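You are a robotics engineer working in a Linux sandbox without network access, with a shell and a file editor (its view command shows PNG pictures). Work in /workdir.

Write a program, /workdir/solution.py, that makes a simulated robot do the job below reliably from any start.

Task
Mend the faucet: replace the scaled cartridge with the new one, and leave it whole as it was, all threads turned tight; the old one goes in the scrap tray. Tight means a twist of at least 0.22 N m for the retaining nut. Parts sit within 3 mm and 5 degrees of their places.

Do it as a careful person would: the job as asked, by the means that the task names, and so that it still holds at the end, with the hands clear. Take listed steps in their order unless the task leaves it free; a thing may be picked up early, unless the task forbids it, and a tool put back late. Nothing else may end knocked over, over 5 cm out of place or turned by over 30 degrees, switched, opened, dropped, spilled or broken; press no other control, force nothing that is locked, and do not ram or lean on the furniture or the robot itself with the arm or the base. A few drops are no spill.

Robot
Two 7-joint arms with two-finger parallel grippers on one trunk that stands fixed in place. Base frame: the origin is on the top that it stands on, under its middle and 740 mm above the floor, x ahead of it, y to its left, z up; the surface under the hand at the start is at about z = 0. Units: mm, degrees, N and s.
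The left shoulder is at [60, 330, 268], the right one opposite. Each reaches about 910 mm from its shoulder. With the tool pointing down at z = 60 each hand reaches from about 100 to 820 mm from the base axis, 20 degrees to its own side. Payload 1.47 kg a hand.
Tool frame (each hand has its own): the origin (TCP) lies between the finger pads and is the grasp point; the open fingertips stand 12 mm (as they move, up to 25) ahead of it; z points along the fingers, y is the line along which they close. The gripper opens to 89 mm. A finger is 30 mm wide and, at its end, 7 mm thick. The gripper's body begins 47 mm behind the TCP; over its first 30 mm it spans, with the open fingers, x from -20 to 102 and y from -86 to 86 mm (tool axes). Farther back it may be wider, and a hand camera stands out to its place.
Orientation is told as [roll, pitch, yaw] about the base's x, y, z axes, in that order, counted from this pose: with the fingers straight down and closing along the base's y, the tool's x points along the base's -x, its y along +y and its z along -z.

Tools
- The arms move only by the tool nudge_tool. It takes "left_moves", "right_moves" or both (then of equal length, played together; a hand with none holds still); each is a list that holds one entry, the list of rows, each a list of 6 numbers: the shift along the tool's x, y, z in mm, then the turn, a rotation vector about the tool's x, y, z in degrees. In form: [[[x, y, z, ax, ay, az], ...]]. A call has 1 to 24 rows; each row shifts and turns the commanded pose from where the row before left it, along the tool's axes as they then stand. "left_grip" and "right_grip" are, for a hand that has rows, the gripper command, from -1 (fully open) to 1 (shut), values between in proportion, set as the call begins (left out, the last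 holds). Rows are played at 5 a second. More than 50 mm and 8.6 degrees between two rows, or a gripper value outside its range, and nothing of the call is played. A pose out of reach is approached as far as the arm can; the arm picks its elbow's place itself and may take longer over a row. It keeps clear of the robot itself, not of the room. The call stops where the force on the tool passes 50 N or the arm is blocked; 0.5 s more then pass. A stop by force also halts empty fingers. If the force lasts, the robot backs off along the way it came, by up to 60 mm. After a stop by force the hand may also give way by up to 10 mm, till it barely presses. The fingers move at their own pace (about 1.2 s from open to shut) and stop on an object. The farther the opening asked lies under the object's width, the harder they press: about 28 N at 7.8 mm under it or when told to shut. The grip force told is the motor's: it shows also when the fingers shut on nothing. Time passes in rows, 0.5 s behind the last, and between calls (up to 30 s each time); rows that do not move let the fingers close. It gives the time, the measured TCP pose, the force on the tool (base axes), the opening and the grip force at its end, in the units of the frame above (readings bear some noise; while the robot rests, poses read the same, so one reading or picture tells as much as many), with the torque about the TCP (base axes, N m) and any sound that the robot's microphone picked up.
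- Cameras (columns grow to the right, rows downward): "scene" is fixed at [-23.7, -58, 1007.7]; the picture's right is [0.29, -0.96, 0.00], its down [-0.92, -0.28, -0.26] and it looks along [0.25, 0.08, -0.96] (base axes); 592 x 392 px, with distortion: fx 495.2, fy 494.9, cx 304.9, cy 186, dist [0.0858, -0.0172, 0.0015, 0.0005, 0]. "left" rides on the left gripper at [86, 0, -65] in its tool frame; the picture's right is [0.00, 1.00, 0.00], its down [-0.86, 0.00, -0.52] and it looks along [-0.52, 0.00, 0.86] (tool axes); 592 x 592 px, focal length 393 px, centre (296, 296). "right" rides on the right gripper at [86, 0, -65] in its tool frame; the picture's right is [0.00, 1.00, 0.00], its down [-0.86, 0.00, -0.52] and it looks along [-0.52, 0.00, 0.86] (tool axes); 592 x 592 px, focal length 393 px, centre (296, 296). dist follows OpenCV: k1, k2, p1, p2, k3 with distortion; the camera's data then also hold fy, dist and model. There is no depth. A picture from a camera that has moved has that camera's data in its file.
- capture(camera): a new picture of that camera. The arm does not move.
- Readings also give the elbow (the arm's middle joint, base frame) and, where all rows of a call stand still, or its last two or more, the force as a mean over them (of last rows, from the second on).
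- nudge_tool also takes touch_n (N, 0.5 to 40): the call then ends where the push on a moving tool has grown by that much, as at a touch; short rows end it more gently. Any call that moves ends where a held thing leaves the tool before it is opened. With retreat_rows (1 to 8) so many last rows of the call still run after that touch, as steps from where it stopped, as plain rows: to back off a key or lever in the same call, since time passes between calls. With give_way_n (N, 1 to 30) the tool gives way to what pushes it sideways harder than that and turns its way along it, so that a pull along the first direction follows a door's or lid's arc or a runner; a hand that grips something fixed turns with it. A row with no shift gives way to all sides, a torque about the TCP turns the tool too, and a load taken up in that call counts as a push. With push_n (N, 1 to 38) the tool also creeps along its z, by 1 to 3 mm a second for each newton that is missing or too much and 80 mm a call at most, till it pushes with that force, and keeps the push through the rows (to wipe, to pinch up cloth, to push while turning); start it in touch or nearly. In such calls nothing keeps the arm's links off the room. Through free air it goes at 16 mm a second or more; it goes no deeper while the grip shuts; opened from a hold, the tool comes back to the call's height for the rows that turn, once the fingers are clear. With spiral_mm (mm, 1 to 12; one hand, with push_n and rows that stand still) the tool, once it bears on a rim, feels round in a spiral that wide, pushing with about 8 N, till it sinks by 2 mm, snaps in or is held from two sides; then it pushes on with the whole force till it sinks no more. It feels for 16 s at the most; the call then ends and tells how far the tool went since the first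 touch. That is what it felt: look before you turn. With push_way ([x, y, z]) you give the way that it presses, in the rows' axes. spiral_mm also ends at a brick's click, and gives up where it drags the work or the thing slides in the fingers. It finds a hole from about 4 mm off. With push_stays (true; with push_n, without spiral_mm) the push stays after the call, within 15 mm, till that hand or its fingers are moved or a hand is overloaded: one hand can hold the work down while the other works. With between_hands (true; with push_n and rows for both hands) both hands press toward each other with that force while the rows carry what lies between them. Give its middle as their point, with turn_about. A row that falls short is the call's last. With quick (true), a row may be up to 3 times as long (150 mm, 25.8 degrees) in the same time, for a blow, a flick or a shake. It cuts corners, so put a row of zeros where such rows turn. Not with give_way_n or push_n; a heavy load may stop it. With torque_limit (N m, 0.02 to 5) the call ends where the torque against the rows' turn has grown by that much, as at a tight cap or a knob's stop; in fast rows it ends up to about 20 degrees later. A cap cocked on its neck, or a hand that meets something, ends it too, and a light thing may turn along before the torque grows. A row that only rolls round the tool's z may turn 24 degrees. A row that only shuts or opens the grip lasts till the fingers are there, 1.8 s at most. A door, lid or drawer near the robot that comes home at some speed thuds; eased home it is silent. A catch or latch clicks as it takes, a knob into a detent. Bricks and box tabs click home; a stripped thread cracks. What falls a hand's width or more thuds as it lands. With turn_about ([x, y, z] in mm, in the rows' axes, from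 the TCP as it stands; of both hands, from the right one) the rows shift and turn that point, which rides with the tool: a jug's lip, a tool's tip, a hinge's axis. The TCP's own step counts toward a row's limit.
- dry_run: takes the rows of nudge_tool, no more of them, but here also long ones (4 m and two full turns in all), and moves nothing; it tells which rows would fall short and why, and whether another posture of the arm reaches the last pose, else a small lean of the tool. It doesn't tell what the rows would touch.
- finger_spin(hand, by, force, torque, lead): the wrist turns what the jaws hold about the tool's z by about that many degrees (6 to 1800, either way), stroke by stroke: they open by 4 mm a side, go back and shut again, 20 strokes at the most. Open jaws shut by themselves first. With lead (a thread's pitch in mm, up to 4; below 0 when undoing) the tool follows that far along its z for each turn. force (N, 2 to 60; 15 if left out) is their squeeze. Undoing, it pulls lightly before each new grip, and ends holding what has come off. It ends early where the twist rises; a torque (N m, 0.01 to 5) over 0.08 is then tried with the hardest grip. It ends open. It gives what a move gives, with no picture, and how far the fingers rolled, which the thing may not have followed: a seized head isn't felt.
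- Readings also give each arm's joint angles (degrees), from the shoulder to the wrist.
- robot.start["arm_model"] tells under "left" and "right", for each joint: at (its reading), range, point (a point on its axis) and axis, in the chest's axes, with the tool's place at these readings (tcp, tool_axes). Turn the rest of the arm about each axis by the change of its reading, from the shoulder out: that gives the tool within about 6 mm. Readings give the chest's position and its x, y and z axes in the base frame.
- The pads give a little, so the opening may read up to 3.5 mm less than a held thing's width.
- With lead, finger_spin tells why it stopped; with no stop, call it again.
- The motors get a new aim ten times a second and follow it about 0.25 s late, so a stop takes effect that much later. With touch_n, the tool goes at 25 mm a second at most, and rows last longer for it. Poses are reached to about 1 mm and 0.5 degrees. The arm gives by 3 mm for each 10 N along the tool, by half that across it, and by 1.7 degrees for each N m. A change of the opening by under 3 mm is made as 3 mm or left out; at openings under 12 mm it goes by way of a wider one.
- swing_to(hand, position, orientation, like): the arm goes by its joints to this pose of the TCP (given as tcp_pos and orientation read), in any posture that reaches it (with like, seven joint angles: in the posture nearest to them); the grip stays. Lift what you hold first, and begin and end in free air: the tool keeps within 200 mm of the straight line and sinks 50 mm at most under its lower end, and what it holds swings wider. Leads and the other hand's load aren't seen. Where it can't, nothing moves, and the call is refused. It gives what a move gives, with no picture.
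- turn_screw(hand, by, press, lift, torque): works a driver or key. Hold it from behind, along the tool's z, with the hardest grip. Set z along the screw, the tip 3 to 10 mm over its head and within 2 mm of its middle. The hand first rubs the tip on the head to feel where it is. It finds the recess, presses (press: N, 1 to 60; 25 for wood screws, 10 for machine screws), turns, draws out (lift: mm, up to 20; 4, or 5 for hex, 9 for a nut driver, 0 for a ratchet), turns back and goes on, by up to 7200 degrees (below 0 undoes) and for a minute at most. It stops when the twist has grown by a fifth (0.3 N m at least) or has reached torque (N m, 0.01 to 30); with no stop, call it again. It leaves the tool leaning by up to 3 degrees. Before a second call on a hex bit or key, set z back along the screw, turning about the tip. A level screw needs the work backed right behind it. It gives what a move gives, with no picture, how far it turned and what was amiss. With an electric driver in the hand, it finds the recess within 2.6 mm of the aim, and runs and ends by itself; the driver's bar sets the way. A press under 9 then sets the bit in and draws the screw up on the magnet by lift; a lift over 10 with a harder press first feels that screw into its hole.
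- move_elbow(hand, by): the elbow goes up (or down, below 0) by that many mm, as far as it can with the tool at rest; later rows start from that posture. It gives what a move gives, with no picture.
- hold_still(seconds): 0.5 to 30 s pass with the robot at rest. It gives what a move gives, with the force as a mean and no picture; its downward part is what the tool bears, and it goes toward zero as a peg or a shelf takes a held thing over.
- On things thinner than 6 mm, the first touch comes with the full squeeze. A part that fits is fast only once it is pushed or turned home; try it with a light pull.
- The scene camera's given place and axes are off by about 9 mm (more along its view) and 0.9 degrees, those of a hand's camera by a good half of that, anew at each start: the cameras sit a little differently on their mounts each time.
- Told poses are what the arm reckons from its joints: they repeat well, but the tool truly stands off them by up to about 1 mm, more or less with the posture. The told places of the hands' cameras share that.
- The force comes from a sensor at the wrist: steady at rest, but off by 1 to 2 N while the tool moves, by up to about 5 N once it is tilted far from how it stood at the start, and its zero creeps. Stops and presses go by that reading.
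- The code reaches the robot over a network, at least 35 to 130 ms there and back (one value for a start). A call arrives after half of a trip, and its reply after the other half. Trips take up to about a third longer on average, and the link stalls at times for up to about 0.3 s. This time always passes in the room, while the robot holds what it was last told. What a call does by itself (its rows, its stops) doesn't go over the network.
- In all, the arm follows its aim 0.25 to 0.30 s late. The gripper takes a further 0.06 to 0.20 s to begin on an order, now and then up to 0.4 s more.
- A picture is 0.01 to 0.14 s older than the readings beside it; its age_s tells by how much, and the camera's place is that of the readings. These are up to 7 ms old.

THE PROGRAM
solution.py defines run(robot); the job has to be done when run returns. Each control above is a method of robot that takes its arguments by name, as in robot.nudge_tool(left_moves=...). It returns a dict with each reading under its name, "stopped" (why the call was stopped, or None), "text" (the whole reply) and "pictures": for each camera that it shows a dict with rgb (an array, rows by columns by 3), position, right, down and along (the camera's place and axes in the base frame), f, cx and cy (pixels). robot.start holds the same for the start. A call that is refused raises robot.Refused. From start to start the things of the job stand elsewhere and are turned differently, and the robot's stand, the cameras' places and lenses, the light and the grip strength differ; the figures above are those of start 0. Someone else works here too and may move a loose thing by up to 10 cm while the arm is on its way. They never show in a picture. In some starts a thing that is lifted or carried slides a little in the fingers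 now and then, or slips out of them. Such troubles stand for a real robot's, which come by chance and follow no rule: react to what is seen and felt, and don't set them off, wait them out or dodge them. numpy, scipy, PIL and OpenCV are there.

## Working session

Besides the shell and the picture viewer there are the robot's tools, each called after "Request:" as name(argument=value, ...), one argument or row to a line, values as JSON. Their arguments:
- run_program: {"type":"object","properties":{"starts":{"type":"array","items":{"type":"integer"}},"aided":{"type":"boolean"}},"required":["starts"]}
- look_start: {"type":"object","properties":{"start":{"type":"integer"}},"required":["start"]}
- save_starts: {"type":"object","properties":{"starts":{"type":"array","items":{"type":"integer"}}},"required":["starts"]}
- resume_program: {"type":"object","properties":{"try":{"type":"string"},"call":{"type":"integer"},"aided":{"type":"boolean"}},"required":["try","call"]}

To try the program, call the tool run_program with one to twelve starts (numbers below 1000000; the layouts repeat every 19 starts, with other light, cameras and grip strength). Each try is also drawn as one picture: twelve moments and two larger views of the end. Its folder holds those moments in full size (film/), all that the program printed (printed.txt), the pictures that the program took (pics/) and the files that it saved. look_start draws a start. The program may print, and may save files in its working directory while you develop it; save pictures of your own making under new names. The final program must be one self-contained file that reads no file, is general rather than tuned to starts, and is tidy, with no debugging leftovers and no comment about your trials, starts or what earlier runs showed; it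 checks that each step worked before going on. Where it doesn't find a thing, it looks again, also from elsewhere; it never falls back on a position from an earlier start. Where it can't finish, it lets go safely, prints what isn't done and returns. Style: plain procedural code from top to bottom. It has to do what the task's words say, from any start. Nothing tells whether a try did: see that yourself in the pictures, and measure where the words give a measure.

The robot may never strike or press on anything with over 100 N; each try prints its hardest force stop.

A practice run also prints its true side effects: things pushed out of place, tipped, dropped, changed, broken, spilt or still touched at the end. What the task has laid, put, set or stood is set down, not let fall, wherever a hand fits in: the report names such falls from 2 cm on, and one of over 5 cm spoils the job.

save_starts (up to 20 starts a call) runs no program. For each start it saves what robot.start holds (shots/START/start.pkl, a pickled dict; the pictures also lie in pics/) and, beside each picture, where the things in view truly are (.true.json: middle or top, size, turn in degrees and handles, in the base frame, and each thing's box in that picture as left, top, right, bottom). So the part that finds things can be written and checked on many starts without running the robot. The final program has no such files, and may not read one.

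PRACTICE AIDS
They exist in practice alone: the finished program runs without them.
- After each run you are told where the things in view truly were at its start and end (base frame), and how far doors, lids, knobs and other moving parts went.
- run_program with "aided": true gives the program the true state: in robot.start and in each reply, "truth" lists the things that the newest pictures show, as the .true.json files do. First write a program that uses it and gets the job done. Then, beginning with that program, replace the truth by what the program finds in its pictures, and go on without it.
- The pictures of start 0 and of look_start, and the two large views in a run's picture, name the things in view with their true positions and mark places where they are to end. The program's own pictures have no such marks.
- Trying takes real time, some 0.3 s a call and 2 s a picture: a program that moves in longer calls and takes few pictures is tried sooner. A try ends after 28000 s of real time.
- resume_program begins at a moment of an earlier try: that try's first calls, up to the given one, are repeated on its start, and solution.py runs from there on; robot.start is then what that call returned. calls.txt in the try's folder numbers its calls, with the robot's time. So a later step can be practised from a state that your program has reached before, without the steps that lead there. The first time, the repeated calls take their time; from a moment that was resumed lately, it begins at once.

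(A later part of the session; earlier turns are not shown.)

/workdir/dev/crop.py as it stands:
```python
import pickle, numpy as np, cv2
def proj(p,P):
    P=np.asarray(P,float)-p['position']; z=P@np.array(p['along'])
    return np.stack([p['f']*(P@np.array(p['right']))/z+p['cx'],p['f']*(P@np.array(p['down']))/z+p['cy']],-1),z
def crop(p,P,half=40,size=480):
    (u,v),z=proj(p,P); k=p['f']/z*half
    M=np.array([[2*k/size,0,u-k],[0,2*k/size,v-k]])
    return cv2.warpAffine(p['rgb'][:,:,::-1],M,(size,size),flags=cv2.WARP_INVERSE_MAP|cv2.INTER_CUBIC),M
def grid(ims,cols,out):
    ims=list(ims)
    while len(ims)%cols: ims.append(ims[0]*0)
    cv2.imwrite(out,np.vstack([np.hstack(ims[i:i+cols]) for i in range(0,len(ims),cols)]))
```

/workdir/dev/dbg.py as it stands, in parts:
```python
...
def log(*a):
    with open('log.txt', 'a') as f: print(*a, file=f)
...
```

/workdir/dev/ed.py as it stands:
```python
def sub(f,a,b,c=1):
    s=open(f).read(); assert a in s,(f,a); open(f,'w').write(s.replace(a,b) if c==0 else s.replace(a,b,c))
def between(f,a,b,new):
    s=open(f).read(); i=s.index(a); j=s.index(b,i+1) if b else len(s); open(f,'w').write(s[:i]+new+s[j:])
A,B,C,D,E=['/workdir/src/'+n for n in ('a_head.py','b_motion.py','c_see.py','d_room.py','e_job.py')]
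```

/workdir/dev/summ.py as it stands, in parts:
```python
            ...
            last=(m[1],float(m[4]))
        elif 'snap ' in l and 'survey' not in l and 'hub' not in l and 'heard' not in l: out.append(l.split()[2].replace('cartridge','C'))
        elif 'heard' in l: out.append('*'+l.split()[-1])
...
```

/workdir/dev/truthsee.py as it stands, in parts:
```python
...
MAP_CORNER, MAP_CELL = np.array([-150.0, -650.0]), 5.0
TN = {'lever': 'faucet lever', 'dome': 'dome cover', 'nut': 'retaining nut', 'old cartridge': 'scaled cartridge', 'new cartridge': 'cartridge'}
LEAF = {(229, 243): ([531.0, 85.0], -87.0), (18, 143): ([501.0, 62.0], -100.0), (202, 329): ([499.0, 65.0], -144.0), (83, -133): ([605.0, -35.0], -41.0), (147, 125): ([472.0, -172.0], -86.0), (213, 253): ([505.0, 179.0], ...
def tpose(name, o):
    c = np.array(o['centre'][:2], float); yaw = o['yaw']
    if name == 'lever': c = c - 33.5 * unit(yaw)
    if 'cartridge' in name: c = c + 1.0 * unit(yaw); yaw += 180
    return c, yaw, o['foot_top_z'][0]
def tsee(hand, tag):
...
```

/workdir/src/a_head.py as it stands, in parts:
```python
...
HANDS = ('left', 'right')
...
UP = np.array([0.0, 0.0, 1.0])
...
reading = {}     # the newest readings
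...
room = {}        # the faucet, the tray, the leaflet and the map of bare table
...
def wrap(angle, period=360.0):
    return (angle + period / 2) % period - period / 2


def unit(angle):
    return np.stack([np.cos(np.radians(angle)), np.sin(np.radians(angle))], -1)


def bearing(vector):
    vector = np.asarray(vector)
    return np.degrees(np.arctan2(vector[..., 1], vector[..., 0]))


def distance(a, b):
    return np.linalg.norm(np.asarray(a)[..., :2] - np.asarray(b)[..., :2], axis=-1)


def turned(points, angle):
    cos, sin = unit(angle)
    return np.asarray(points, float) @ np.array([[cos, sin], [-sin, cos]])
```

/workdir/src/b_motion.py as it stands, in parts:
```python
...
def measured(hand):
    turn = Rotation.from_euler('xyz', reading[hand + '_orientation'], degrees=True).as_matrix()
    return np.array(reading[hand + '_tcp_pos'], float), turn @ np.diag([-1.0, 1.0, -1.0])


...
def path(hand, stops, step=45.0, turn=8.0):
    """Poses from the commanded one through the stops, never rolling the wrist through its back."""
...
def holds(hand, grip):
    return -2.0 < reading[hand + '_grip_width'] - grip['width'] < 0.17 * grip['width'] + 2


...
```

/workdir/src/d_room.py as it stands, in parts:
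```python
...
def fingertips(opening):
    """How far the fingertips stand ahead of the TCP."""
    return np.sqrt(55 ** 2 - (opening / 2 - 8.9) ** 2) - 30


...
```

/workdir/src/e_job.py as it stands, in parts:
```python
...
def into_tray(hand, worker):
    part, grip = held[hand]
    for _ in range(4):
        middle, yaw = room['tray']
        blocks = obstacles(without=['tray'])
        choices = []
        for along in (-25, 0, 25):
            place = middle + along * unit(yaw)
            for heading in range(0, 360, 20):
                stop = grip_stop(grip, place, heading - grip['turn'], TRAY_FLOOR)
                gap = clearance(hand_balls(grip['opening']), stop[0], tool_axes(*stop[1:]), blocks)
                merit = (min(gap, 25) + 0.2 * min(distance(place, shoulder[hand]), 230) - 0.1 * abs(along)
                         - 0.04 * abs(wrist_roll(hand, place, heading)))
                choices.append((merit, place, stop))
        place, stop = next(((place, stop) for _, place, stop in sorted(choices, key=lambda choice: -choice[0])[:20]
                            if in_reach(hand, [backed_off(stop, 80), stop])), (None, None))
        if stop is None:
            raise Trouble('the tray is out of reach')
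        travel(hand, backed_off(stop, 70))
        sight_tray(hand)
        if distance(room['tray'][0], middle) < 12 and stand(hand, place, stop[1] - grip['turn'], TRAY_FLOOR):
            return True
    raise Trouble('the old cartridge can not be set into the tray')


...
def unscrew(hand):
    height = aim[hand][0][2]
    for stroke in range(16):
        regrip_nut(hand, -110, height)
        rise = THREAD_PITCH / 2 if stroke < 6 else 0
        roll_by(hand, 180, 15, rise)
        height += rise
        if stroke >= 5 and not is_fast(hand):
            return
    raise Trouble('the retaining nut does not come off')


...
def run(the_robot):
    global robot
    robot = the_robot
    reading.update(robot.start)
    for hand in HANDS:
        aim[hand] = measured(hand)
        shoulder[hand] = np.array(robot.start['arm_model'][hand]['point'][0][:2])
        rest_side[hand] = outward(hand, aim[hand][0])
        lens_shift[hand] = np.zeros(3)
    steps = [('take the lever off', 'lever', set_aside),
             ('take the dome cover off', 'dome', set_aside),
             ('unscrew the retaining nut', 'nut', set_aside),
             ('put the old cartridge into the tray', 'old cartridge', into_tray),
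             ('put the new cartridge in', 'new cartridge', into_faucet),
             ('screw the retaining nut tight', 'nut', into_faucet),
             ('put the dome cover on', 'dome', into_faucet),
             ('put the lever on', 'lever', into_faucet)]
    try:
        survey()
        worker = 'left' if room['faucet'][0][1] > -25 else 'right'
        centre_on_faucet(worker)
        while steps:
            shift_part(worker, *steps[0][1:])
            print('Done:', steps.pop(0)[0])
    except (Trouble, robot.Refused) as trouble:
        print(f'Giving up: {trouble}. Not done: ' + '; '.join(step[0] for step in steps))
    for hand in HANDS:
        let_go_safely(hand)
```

View /workdir/dev/m.png

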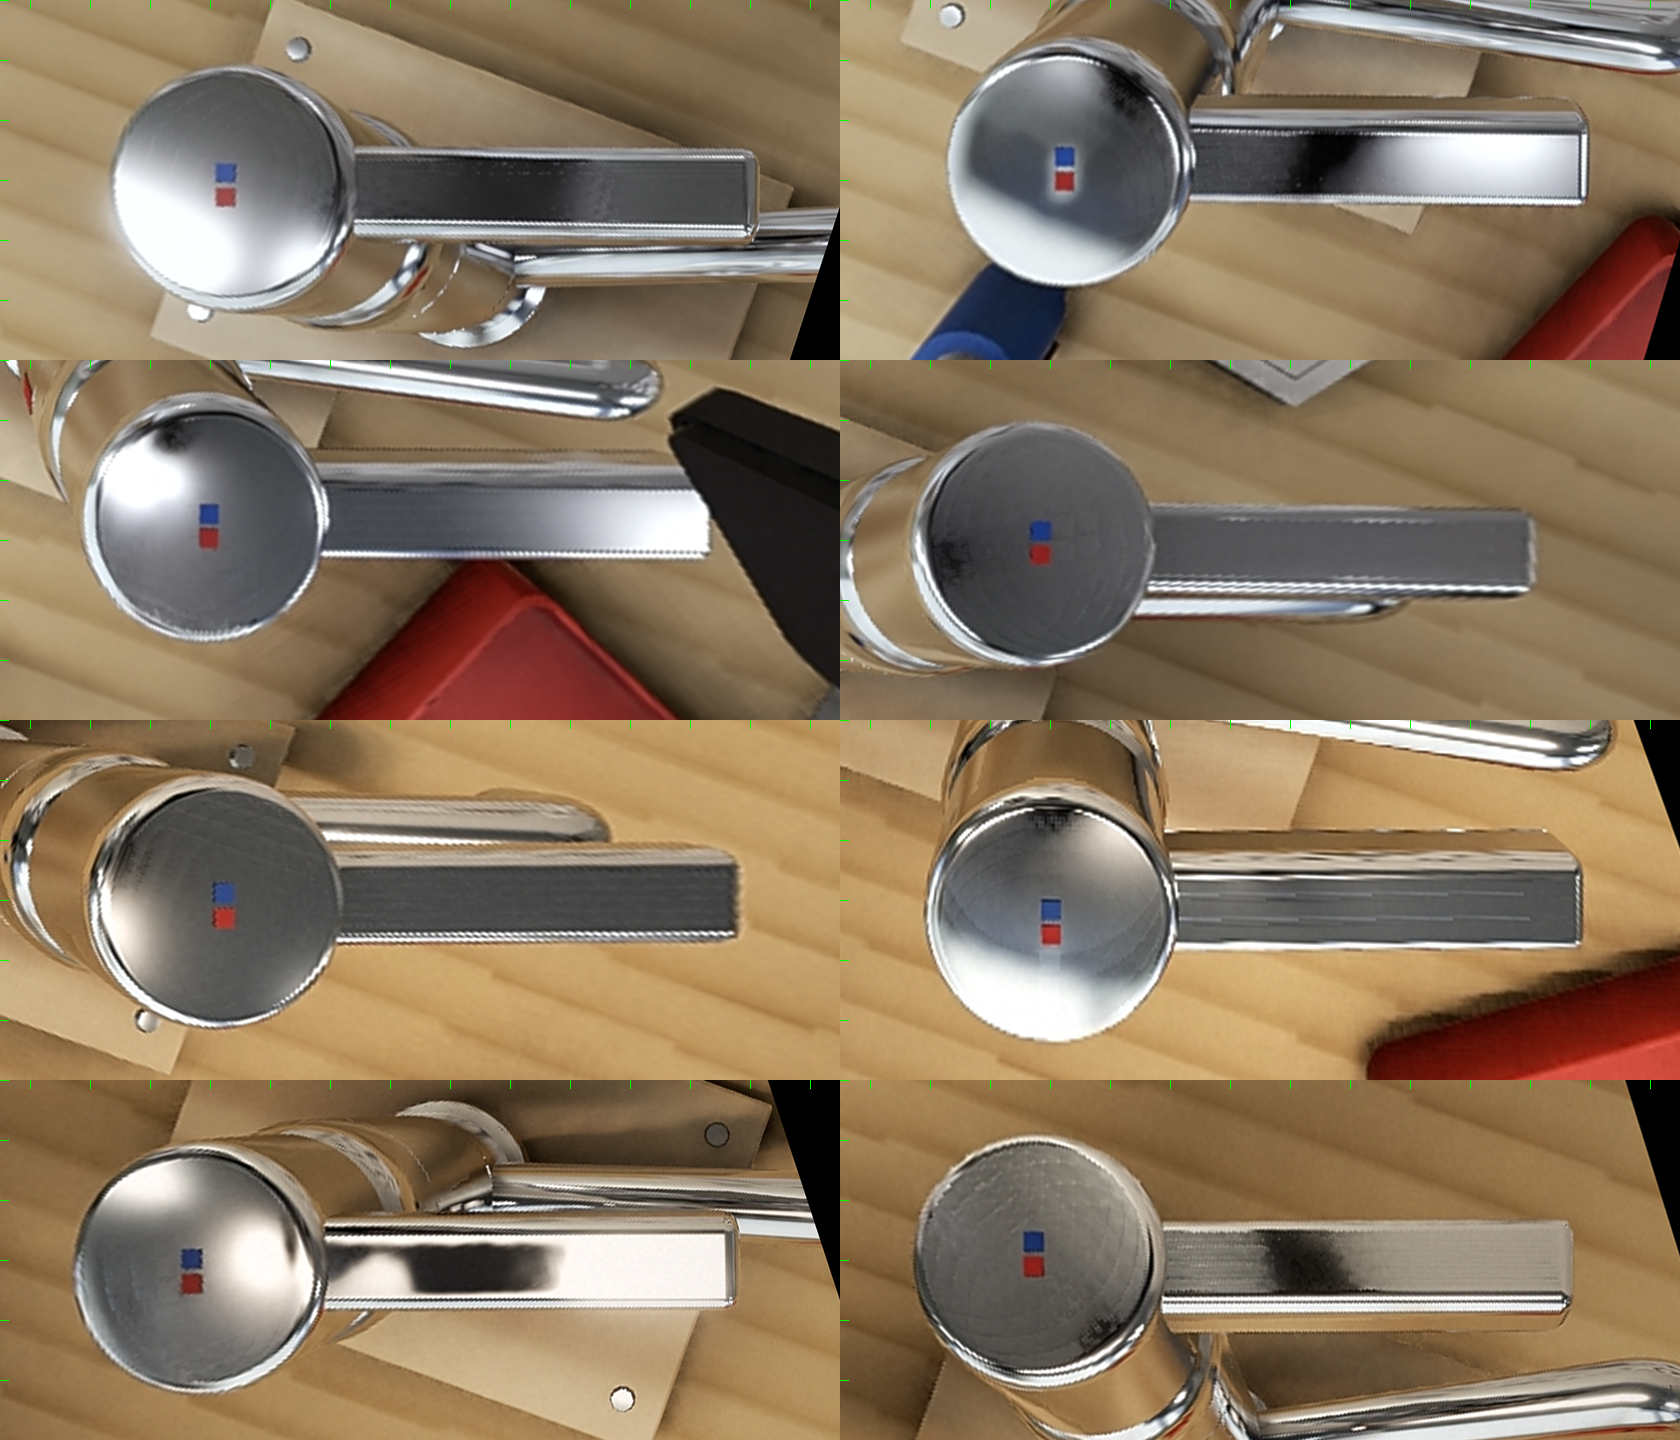

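```bash
cd /workdir; cat > src/c_match.py <<'E'


# ---------------------------------------------------------------- matching shapes to pictures
# A shape is a list of convex solids, each given as (corners, colour). It is matched by the
# direction of its visible edges and by the colour within its solids.

EDGE_BINS = 12
COLOURS = ['red', 'blue', 'brass', 'dark', 'grey', 'wood']


def disc(radius, *heights, corners=24):
    return np.array([(*(radius * unit(angle)), z) for angle in np.arange(corners) * 360 / corners for z in heights])


def box(xs, ys, zs):
    return np.array([(x, y, z) for x in xs for y in ys for z in zs], float)


def sculpt(solids, spacing=3.0):
    """Samples the edges and the insides of the solids."""
    samples, hulls = [], []
    for index, (corners, colour) in enumerate(solids):
        hull = ConvexHull(corners)
        hulls.append(np.unique(hull.equations.round(5), axis=0))
        normals = hull.equations[:, :3]
        for facet, neighbours in enumerate(hull.neighbors):
            for opposite, neighbour in enumerate(neighbours):
                if neighbour > facet and normals[facet] @ normals[neighbour] < 0.999:
                    a, b = corners[np.delete(hull.simplices[facet], opposite)]
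                    count = max(1, round(np.linalg.norm(b - a) / spacing))
                    samples += [(a + (k + 0.5) / count * (b - a), (b - a) / count, normals[facet], normals[neighbour],
                                 -1, -1) for k in range(count)]
        if colour:
            shares = np.random.default_rng(0).dirichlet(np.full(len(corners), 2 / len(corners)), 30)
            samples += [(point, UP, UP, -UP, COLOURS.index(colour), index) for point in shares @ corners]
    names = ('points', 'steps', 'face', 'other face', 'colour', 'solid')
    return dict(zip(names, map(np.array, zip(*samples))), hulls=hulls)


def in_sight(shape, eye):
    """Which samples show from the eye, given in the shape's own frame."""
    rays = eye - shape['points']
    rays /= np.linalg.norm(rays, axis=1)[:, None]
    crease = (shape['face'] * shape['other face']).sum(1) < 0.7
    shows = crease | ((shape['face'] * rays).sum(1) * (shape['other face'] * rays).sum(1) < 0)
    for index, planes in enumerate(shape['hulls']):
        rates = rays @ planes[:, :3].T + 1e-9
        spans = -(shape['points'] @ planes[:, :3].T + planes[:, 3]) / rates
        chord = np.where(rates > 0, spans, np.inf).min(1) - np.where(rates < 0, spans, 0).max(1).clip(0)
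        shows &= (chord < 0.05) | (shape['solid'] == index)
    return shows


def camera_of(picture, error):
    """The camera's place and its projection matrix, with its mounting error (shift, turn) taken in."""
    axes = np.array([picture['right'], picture['down'], picture['along']])
    eye = picture['position'] + error[:3] @ axes
    lens = np.array([[picture['f'], 0, picture['cx'] - 0.5], [0, picture['f'], picture['cy'] - 0.5], [0, 0, 1]])
    return eye, lens @ Rotation.from_rotvec(error[3:], degrees=True).as_matrix() @ axes


def project(camera, points):
    eye, matrix = camera
    rays = (points - eye) @ matrix.T
    return rays[..., :2] / np.maximum(rays[..., 2:], 1)


def feature_maps(rgb):
    """For each edge direction and each colour, a map from -1 (against) to 1 (for)."""
    image = np.log(cv2.GaussianBlur(rgb.astype(np.float32), (0, 0), 0.7) + 15)
    dx, dy = (cv2.Sobel(image, -1, *order, scale=0.125) for order in ((1, 0), (0, 1)))
    energy = (dx ** 2 + dy ** 2).sum(2)
    weight = 1 / (np.sqrt(energy) + 0.08) / (np.sqrt(energy) + 0.02)
    even, odd = (dy ** 2 - dx ** 2).sum(2) * weight, -2 * (dx * dy).sum(2) * weight
    edges = [even * cos + odd * sin for cos, sin in unit(np.arange(EDGE_BINS) * 360 / EDGE_BINS).astype(np.float32)]
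    red, green, blue = cv2.split(image)
    rosy, yellow = red - green, green - blue
    woody = (yellow > 0.12) & (yellow < 0.6) & (np.abs(rosy - 0.4 * yellow) < 0.15)
    usual_yellow, usual_light = (np.median(each[woody]) if woody.any() else 0 for each in (yellow, green))
    warmth = (rosy + yellow) / max(1.5 * usual_yellow, 0.3)
    tints = [(rosy - 0.7 * yellow - 0.2) / 0.15, (-0.25 - rosy - yellow) / 0.15, (yellow - usual_yellow - 0.2) / 0.12,
             (usual_light - green - 0.6) / 0.3, (0.55 - np.abs(warmth)) / 0.15,
             np.minimum((warmth - 0.55) / 0.15, (0.2 - np.abs(rosy - 0.4 * yellow)) / 0.05)]
    return np.array(edges + [np.clip(tint, -1, 1) for tint in tints], np.float32)


def view_of(hand, picture):
    """The picture's feature maps from fine to coarse, blank where the fingers hide the room."""
    camera = camera_of(picture, mounting[hand])
    place, axes = measured(hand)
    free = np.zeros(picture['rgb'].shape[:2], np.uint8)
    free[2:-2, 2:-2] = 1
    opening = reading[hand + '_grip_width']
    for side in (-1, 1):
        finger = box((-18, 18), side * (opening / 2 + np.array([-3, 14])), fingertips(opening) + np.array([3, -50]))
        outline = project(camera, place + np.r_[finger, [(0, side * (opening / 2 + 45), -45)]] @ axes.T)
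        cv2.fillConvexPoly(free, cv2.convexHull(outline.astype(np.int32)), 0)
    levels = [feature_maps(picture['rgb']) * free]
    for _ in range(4):
        levels.append(np.array([cv2.pyrDown(each) for each in levels[-1]]))
    for level in levels:
        level[:, (0, -1)] = level[:, :, (0, -1)] = 0
    return dict(hand=hand, picture=picture, levels=levels)


def rate(view, shape, places, yaw, foot, coarseness):
    """How well the shape matches the view at each of the places, which lie close together."""
    eye, matrix = camera = camera_of(view['picture'], mounting[view['hand']])
    origin = np.r_[places.mean(0), foot]
    turn = Rotation.from_euler('z', yaw, degrees=True).as_matrix()
    shows = in_sight(shape, (eye - origin) @ turn)
    points, colours = origin + shape['points'][shows] @ turn.T, shape['colour'][shows]
    steps = project(camera, points + shape['steps'][shows] @ turn.T) - project(camera, points)
    channels = np.where(colours < 0, np.rint(bearing(steps) * EDGE_BINS / 180).astype(int) % EDGE_BINS,
                        EDGE_BINS + colours)
    lengths = np.linalg.norm(steps, axis=1) * (colours < 0)
    counts = np.bincount(colours + 1)[colours + 1]
    weights = lengths / max(lengths.sum(), 1e-9) + (colours >= 0) * 0.2 / np.maximum(counts, 10)
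    rays = (points - eye) @ matrix.T
    level = int(np.clip(np.log2(coarseness * view['picture']['f'] / max(rays[:, 2].mean(), 1)), 0, 4))
    maps = view['levels'][level]
    rays = rays.T.astype(np.float32)[:, None] + (matrix[:, :2] @ (places - origin[:2]).T).astype(np.float32)[..., None]
    scale = 1 / 2 ** level / np.maximum(rays[2], 1)
    columns = np.clip(rays[0] * scale + 0.5, 0, maps.shape[2] - 1).astype(np.int32)
    rows = np.clip(rays[1] * scale + 0.5, 0, maps.shape[1] - 1).astype(np.int32)
    return maps.take((channels * maps.shape[1] + rows) * maps.shape[2] + columns) @ weights


def grid(middle, reach, step):
    offsets = step * np.arange(-(reach // step), reach // step + 1)
    return middle + np.stack(np.meshgrid(offsets, offsets), -1).reshape(-1, 2)


def scan(views, shape, places, yaws, foot, step):
    """The best score at each place and the yaw that gives it."""
    scores = np.zeros((len(yaws), len(places)))
    _, tiles = np.unique((places - places.min(0)) // max(90, 12 * step), axis=0, return_inverse=True)
    for tile in range(tiles.max() + 1):
        inside = tiles.ravel() == tile
        for row, yaw in zip(scores, yaws):
            row[inside] = np.mean([rate(view, shape, places[inside], yaw, foot, step) for view in views], 0)
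    return scores.max(0), np.asarray(yaws, float)[scores.argmax(0)]


def fit(views, shape, foot, places, yaws, step, finest=0.2, tries=3):
    """The best (score, place, yaw) of the shape, from a scan over the places, refined step by step."""
    scores, best_yaws = scan(views, shape, places, yaws, foot, step)
    results = []
    for _ in range(tries):
        best = scores.argmax()
        place, yaw = places[best], best_yaws[best]
        scores[distance(places, place) < 4 * step] = -9
        size, swing = step, yaws[1] - yaws[0] if len(yaws) > 1 else 0
        while size > finest:
            size, swing = size / 2, swing / 2
            near = grid(place, 3 * size, size)
            near_scores, near_yaws = scan(views, shape, near, np.unique(yaw + swing * np.arange(-2, 3)), foot, size)
            score, place, yaw = (each[near_scores.argmax()] for each in (near_scores, near, near_yaws))
        results.append((score, place, yaw))
    return max(results, key=lambda result: result[0])
E
cat > src/c_shapes.py <<'E'


SOLIDS = {
    'lever': [(np.r_[disc(20.8, 0, 21), disc(19.3, 24)], None), (box((20, 88), (-7, 7), (13, 22)), None),
              (box((-1.6, 1.6), (-3.6, -0.4), (24, 24.2)), 'red'), (box((-1.6, 1.6), (0.4, 3.6), (24, 24.2)), 'blue')],
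    'dome': [(np.r_[disc(22.5, 0, 9), disc(20.5, 14.5), disc(16, 17.8)], None), (disc(12.3, 17.8, 18), 'dark')],
    'nut': [(disc(18.5, 10, 21.8, corners=6), 'brass'), (disc(17, 0, 10), 'brass'), (disc(11.5, 21.8, 22), 'dark')],
    'new cartridge': [(disc(17.5, 0, 34), 'blue'), (disc(11, 34, 56), 'grey'),
                      (box((-4.5, 4.5), (-4.5, 4.5), (56, 74)), None), (box((17.4, 20.5), (-2, 2), (0, 34)), 'red')],
}
E
cat > dev/vlib.py <<'E'
import sys,glob,pickle,time,os
sys.path.insert(0,'/workdir/dev')
from scipy.spatial import ConvexHull
from scipy.optimize import least_squares
for n in ('a_head','b_motion','c_match','c_shapes','c_see','d_room'):
    if os.path.exists(f'/workdir/src/{n}.py'): exec(compile(open(f'/workdir/src/{n}.py').read(),n,'exec'))
mounting={h:np.zeros(6) for h in HANDS}
import crop as CR
TN = {'lever': 'faucet lever', 'dome': 'dome cover', 'nut': 'retaining nut', 'old cartridge': 'scaled cartridge', 'new cartridge': 'cartridge'}
def tpose(name,T):
    o=next((o for o in T if o['name']==TN[name]),None)
    if o is None: return None
    c = np.array(o['centre'][:2], float); yaw = o['yaw']
    if name == 'lever': c = c - 33.5 * unit(yaw)
    if 'cartridge' in name: c = c + 1.0 * unit(yaw); yaw += 180
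    return c, yaw, o['foot_top_z'][0]
def load(f):
    s=pickle.load(open(f,'rb')); reading.update(s['r']); s['view']=view_of(s['hand'],s['pic']); return s
def overlay(view,shape,place,yaw,foot,half=40,size=400,zc=12,label=''):
    cam=camera_of(view['picture'],mounting[view['hand']]); o=np.r_[place,foot]
    R=Rotation.from_euler('z',yaw,degrees=True).as_matrix(); sh=in_sight(shape,(cam[0]-o)@R)
    c=project(cam,o+zc*UP); k=393*half/((o+zc*UP-cam[0])@cam[1][2]); s=2*k/size
    im=cv2.warpAffine(view['picture']['rgb'][:,:,::-1],np.array([[s,0,c[0]-k],[0,s,c[1]-k]]),(size,size),flags=cv2.WARP_INVERSE_MAP|cv2.INTER_CUBIC)
    for p,col in zip((project(cam,o+shape['points'][sh]@R.T)-c+k)/s,shape['colour'][sh]):
        if col<0: cv2.circle(im,(int(round(p[0])),int(round(p[1]))),1,(0,255,0),-1)
    cv2.putText(im,label,(3,14),0,0.45,(0,0,255),1)
    return im
E
cat > dev/v2.py <<'E'
exec(open('/workdir/dev/vlib.py').read())
S={k:sculpt(v) for k,v in SOLIDS.items()}
print({k:len(v['points']) for k,v in S.items()})
ims=[]
for name,tag,half,zc in (('lever','leverT',60,12),('dome','domeT',35,9),('nut','nutT',30,11),('new cartridge','newcartridgeT',45,37)):
  for f in sorted(glob.glob(f'runs/024*/p*_{tag}.pkl'))[:5]:
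    t0=time.time(); s=load(f); c,yaw,foot=tpose(name,s['truth']); t1=time.time()
    sc,p,y=fit([s['view']],S[name],0,grid(c+3,20,2),[0] if name=='dome' else np.arange(0,60,10) if name=='nut' else np.arange(0,360,10),2,tries=1)
    print(f[9:],round(sc,2),(p-c).round(1),round(wrap(y-yaw,60 if name=='nut' else 360),1),round(t1-t0,2),round(time.time()-t1,2))
    ims.append(overlay(s['view'],S[name],p,y,0,half,360,zc,f[14:17]+' %.2f'%sc))
CR.grid(ims,5,'dev/m.png')
E
python3 dev/v2.py
```

```text
{'lever': 544, 'dome': 438, 'nut': 378, 'new cartridge': 766}
start116/p21_leverT.pkl 0.99 [ 2.5 -2. ] -0.6 0.14 0.07
start117/p20_leverT.pkl 0.9 [-3.5 -3. ] -1.2 0.08 0.09
start124/p20_leverT.pkl 1.0 [4.5 0.4] 0.6 0.07 0.09
start125/p20_leverT.pkl 1.01 [-0.6  4.5] 0.0 0.07 0.08
start127/p20_leverT.pkl 0.79 [ 0.4 -7.9] 0.0 0.08 0.08
start116/p20_domeT.pkl 0.88 [ 2.  -2.1] 100.0 0.05 0.01
start117/p19_domeT.pkl 0.69 [-1.5 -2.5] 20.0 0.05 0.01
start124/p19_domeT.pkl 0.81 [ 2.1 -4.2] 100.0 0.08 0.01
start125/p19_domeT.pkl 0.82 [-3.6  3. ] 0.0 0.07 0.01
start127/p19_domeT.pkl 0.53 [ 5.8 -3.5] 40.0 0.07 0.01
start116/p19_nutT.pkl 0.91 [ 3.4 -0.9] 29.4 0.07 0.02
start117/p18_nutT.pkl 0.78 [-1.4 -2.1] 28.8 0.08 0.02
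start122/p18_nutT.pkl 0.91 [-1.2  4.6] 26.9 0.07 0.02
start122/p19_nutT.pkl 0.76 [-4.9 -1.9] -0.5 0.07 0.03
start124/p18_nutT.pkl 1.04 [ 3.2 -2.6] 28.1 0.07 0.02
start116/p16_newcartridgeT.pkl 0.81 [ 4.4 -0.5] 31.8 0.07 0.08
start116/p18_newcartridgeT.pkl 0.81 [4. 1.] 26.0 0.07 0.1
start117/p16_newcartridgeT.pkl 0.93 [-1.2 -1.2] 3.1 0.06 0.07
start121/p16_newcartridgeT.pkl 0.77 [-2.9  2.2] 98.2 0.05 0.09
start122/p16_newcartridgeT.pkl 0.75 [-5.   3.1] 30.4 0.05 0.09
```

View /workdir/dev/m.png

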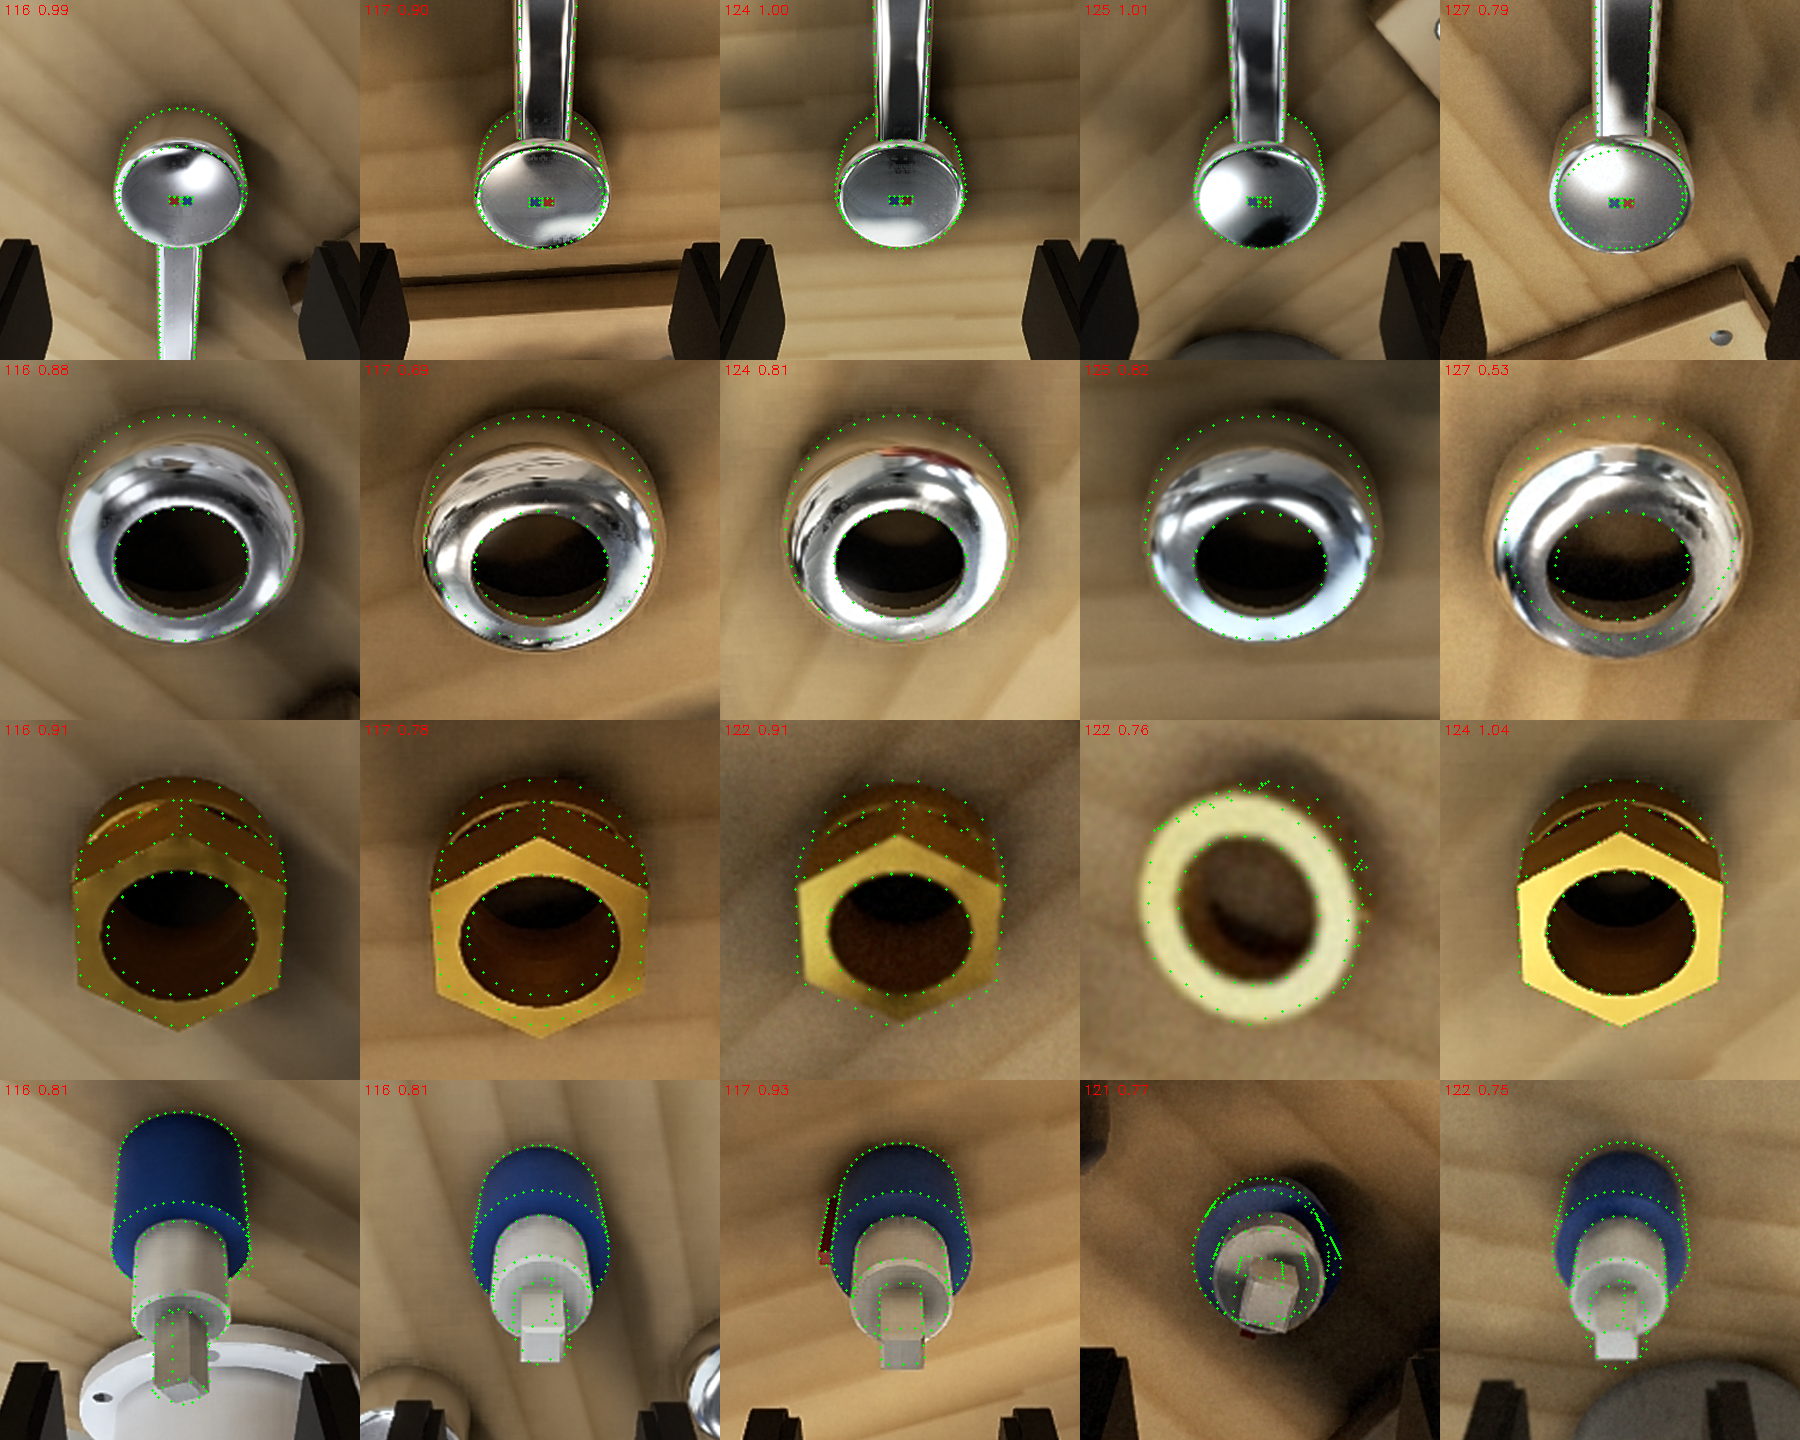

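```bash
cd /workdir; python3 - <<'E'
import sys; sys.path.insert(0,'dev')
from ed import *
sub('src/c_match.py',"np.array([(*(radius * unit(angle)), z) for angle in np.arange(corners) * 360 / corners for z in heights])","np.array([(*(radius * unit(90 + 360 * k / corners)), z) for k in range(corners) for z in heights])")
E
cat > src/c_shapes.py <<'E'


def swung(corners, yaw):
    return Rotation.from_euler('z', yaw, degrees=True).apply(corners)


MARKS = [(box((-1.6, 1.6), (-3.6, -0.4), (24, 24.2)), 'red'), (box((-1.6, 1.6), (0.4, 3.6), (24, 24.2)), 'blue')]
KEY = [(box((17.4, 20.5), (-2, 2), (0, 34)), 'red')]
LEVER = [(np.r_[disc(20.8, 0, 21), disc(19.3, 24)], None), (box((20, 88), (-7, 7), (13, 22)), None)]
SOLIDS = {
    'lever': LEVER + MARKS,
    'dome': [(np.r_[disc(22.5, 0, 9), disc(20.5, 14.5), disc(16, 17.8)], None), (disc(12.3, 17.8, 18), 'dark')],
    'nut': [(disc(18.5, 10, 21.8, corners=6), 'brass'), (disc(17, 0, 10), 'brass'), (disc(11.8, 21.8, 22), 'dark')],
    'new cartridge': [(disc(17.5, 0, 34), 'blue'), (disc(11, 34, 56), 'grey'),
                      (box((-4.5, 4.5), (-4.5, 4.5), (56, 74)), None)] + KEY,
    'marks': MARKS,
    'key': KEY,
    'screw': [(disc(3.7, 0, 1, corners=12), 'grey')],
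    'faucet': [(LEVER[0][0] + 107 * UP, 'grey'), (LEVER[1][0] + 107 * UP, 'grey'), (disc(23.5, 20, 100), None),
               (np.r_[box([23], (-8, 8), (55, 65)), box([125], (-8, 8), (80, 90))], None),
               (swung(box((-82.5, 82.5), (-55, 55), (0, 20)), -20), 'wood')],
    'tray': [(box((-65, 65), (-50, 50), (0, 25)), 'red')],
    'leaflet': [(np.r_[box((0, 193), (-210, 210), [0]), box([125], (-210, 210), [265])], 'grey'),
                (box((-40, -5), (-250, 250), (0, 1)), 'wood')],
}
E
cat > dev/v3.py <<'E'
exec(open('/workdir/dev/vlib.py').read())
exec(open('/workdir/dev/truthsee.py').read().split('def tpose')[0])
S={k:sculpt(v,{'faucet':10,'tray':10,'leaflet':25}.get(k,3)) for k,v in SOLIDS.items()}
print({k:len(v['points']) for k,v in S.items()})
ims=[]
for d in sorted(glob.glob('runs/024*'))[:int(sys.argv[1])]:
    ss=[load(f) for f in sorted(glob.glob(d+'/p*_survey.pkl'))]; V=[s['view'] for s in ss]
    last=pickle.load(open(glob.glob(d+'/p07*')[0],'rb')); R=last['room']; cart=last['parts']['new cartridge']
    area=lambda step:(lambda g:g[(g[:,0]>-60)&(g[:,0]<650)])(grid(np.array([300.,0]),520,step))
    out=[d[-3:]]
    for name,step,yaws,truth,per in (('faucet',12,np.arange(0,360,12),R['faucet'],360),('tray',20,np.arange(0,180,20),R['tray'],180),('leaflet',25,np.arange(-90,91,10),R['leaflet'],360),('new cartridge',8,[0],(cart['place'],0),360)):
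        t0=time.time(); sc,p,y=fit(V,S[name],0,area(step),yaws,step,finest=2)
        out+=[name[:4],round(sc,2),(p-truth[0]).round(0),round(wrap(y-truth[1],per)),'%.1fs'%(time.time()-t0)]
        if len(ims)<20 :
            v=max(V,key=lambda v:rate(v,S[name],p[None],y,0,2)[0]); ims.append(overlay(v,S[name],p,y,0,{'leaflet':300,'new cartridge':50}.get(name,130),400,30))
    print(*out)
CR.grid(ims,4,'dev/m.png')
E
python3 dev/v3.py 3
```

```text
{'lever': 544, 'dome': 438, 'nut': 378, 'new cartridge': 766, 'marks': 84, 'key': 82, 'screw': 66, 'faucet': 682, 'tray': 130, 'leaflet': 261}
115 fauc 0.59 [ 1. -1.] 1 9.5s tray 0.65 [5. 3.] 0 0.4s leaf 0.46 [ 2. -5.] 1 0.7s new  0.09 [ 410. -142.] 0 0.7s
116 fauc 0.42 [ 0. -3.] 0 10.4s tray 0.61 [ 3. -1.] -1 0.3s leaf 0.47 [5. 1.] 0 0.8s new  0.08 [ 337. -193.] 0 0.7s
117 fauc 0.52 [-2.  6.] 0 10.0s tray 0.24 [-2. -2.] 2 0.4s leaf 0.37 [0. 2.] 0 0.8s new  0.22 [-3. -2.] 0 0.8s
```

View /workdir/dev/m.png

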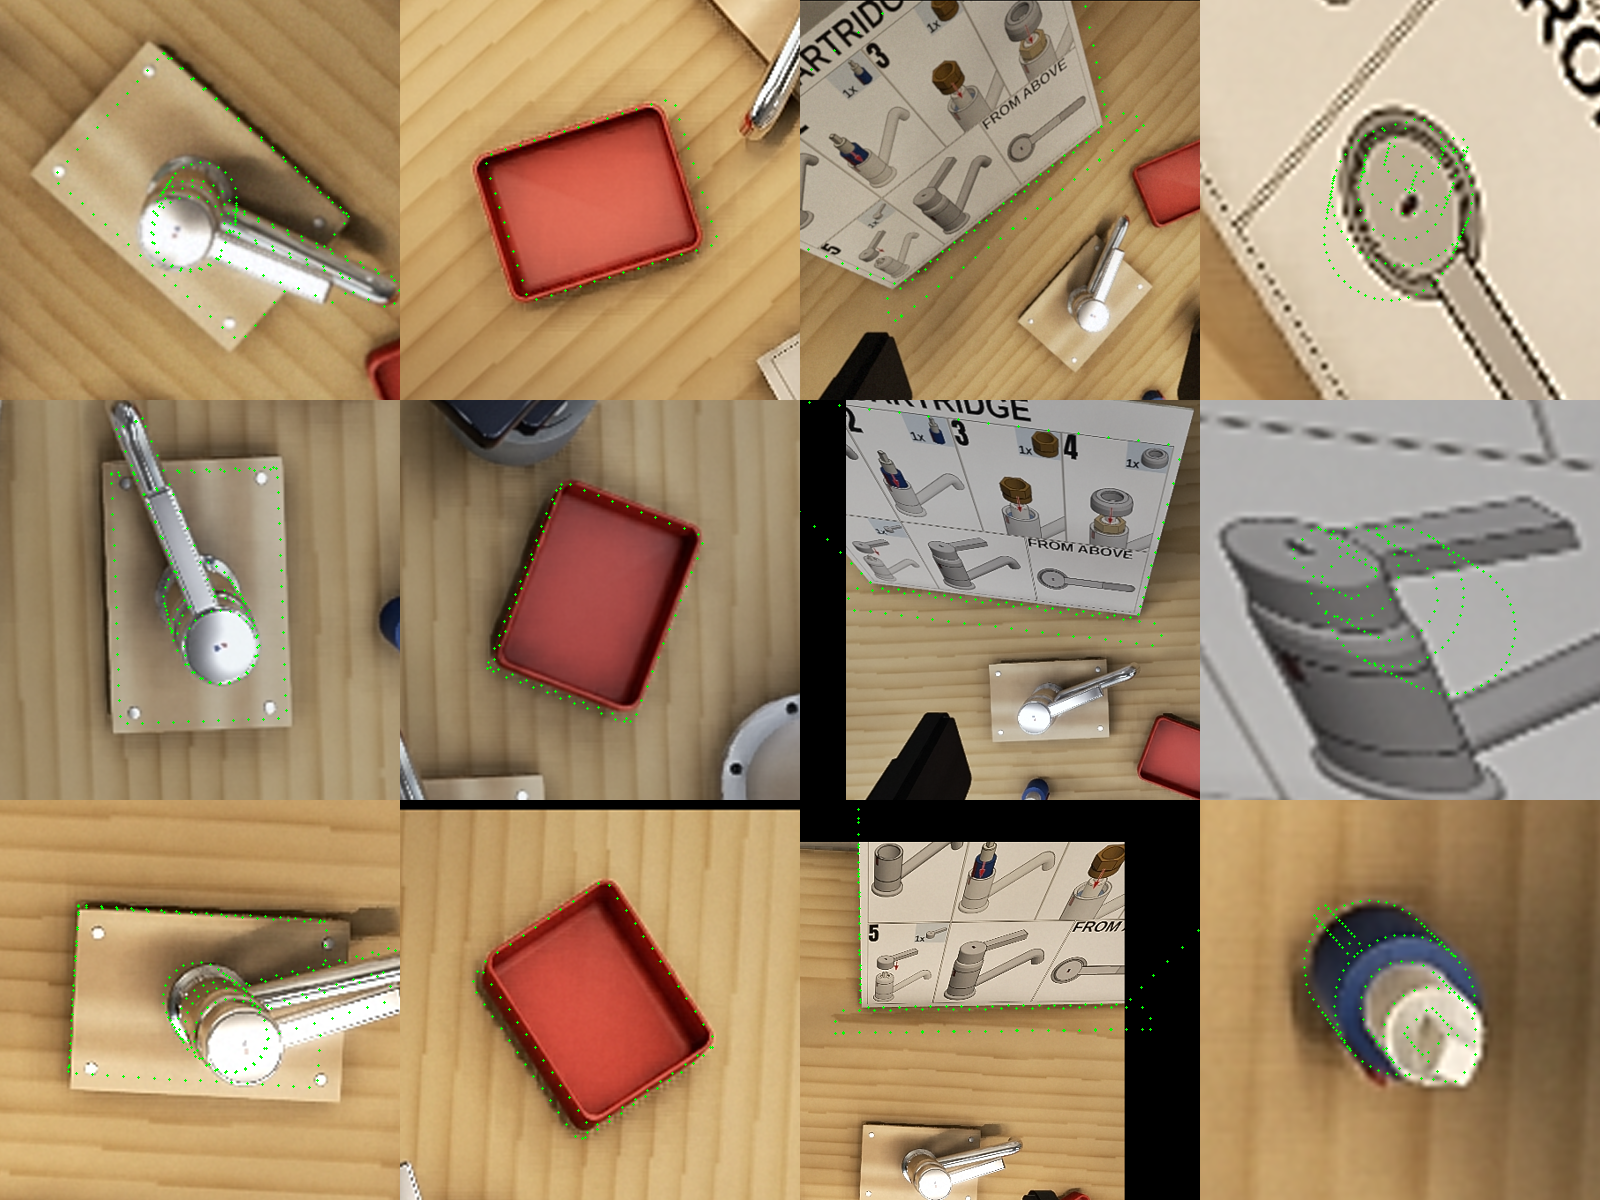

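```bash
cd /workdir; cat > dev/v4.py <<'E'
exec(open('/workdir/dev/vlib.py').read())
S={k:sculpt(v,{'faucet':10,'tray':10,'leaflet':25}.get(k,3)) for k,v in SOLIDS.items()}
allS={}
for d in sorted(glob.glob('runs/024*')+glob.glob('runs/023*')):
    for h in HANDS: mounting[h]=np.zeros(6)
    ss=[load(f) for f in sorted(glob.glob(d+'/p*_survey.pkl')+glob.glob(d+'/p*_hub.pkl'))]; V=[s['view'] for s in ss]
    place,yaw=ss[-1]['room']['faucet']
    L=[('marks',place,107,24.1)]+[('screw',place+turned((x,y),yaw-20),20,1) for x in (-70,70) for y in (-43,43)]
    sight=[];tab=[]
    for vi,v in enumerate(V):
        row=[]
        for i,(sh,e,foot,h) in enumerate(L):
            sc,p,_=fit([v],S[sh],foot,grid(e,18,1),[yaw],1,finest=.1,tries=1)
            row.append('%5.2f(%3d,%3d)'%(sc,*(p-e)))
            sight.append((vi,i,sc,project(camera_of(v['picture'],np.zeros(6)),np.r_[p,foot+h])))
        if d[-3:] in('116','127'): print(*row)
    allS[d]=dict(sight=sight,pics=[({k:x for k,x in v['picture'].items() if k!='rgb'},v['hand']) for v in V],place=place,yaw=yaw)
pickle.dump(allS,open('dev/sight.pkl','wb'))
E
time python3 dev/v4.py
```

```text
 0.28(  3,  3)  0.82(  6, 11)  0.82(  9,  7)  0.87( -3,  2)  0.71(  0, -1)
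 0.09(  4, -1)  0.80(  9,  4)  0.89( 12,  1)  0.84(  0, -4)  0.83(  2, -5)
 0.37(  0, -3)  0.79(  3,  1)  0.79(  5,  0)  0.86( -5, -6)  0.71( -3, -8)
 0.86( -8, -4)  0.46(  2,-17)  0.90( -3, -2)  0.90(-14, -8)  0.92(-11,-10)
 0.90( -3,  9)  0.45(-12, -7)  0.84(  2, 12)  0.86( -9,  6)  0.94( -6,  2)
 0.00(-20,-20)  0.00(-20,-20)  0.00(-20,-20)  0.81(  1,  0)  0.92(  4, -2)
 1.10( -1, -1)  0.60(  0,  3)  0.74(  2,  0)  0.96( -8, -4)  0.54( -9, -6)
 1.17(  0, -3)  0.82(  5,  1)  0.94(  7, -1)  0.63( 13,  1)  0.82( -1, -9)
 1.14(  2, -1)  0.84(  7,  5)  0.97(  9,  2)  0.50(  0, 10)  0.73(  1, -5)
 1.13(  0,  1)  0.90(  4,  9)  0.84(  6,  5)  0.70( -3,  2)  0.48( -1,  7)
 0.81(  2,  5)  0.54(  1,  9)  0.67(  4, 10)  0.67(  0,  0)  0.53(  4, -1)
 0.60( -5,  2)  0.62( -7,  8)  0.65( -5,  8)  0.63( -8, -2)  0.68( -4, -1)
 0.80( -3, -4)  0.83( -6,  1)  0.78( -3,  1)  0.72( -6, -9)  0.09( 14,  9)
 0.18( -4,  4)  0.86( -7, 12)  0.87( -2, 11)  0.81( -8, -3)  0.76( -3, -3)
 0.28( -2, -4)  0.78( -5,  3)  0.83(  0,  2)  0.78( -6,-11)  0.73(  0,-12)
 0.71(  6, -1)  0.79(  2,  5)  0.70(  8,  5)  0.82(  1, -9)  0.45(  1,-16)
 1.20(  7,  0)  0.89(  0, 12)  0.63(  8, 11)  0.76( -2, -7)  0.52( -5, 17)
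 1.10(  4, -7)  0.95(  0,  8)  0.88(  8,  7)  0.63(  0,-10)  0.48( -8,  3)
 1.17( -3, -6)  0.87( -2,  5)  1.00(  5,  4)  0.64( -6, -4)  0.73(  4,-15)
 1.16( -6,  1)  0.47( 11,-15)  0.88(  1,  6)  0.89( -7,-12)  0.96(  0,-12)
real	0m11.626s
user	0m10.480s
sys	0m1.433s
```

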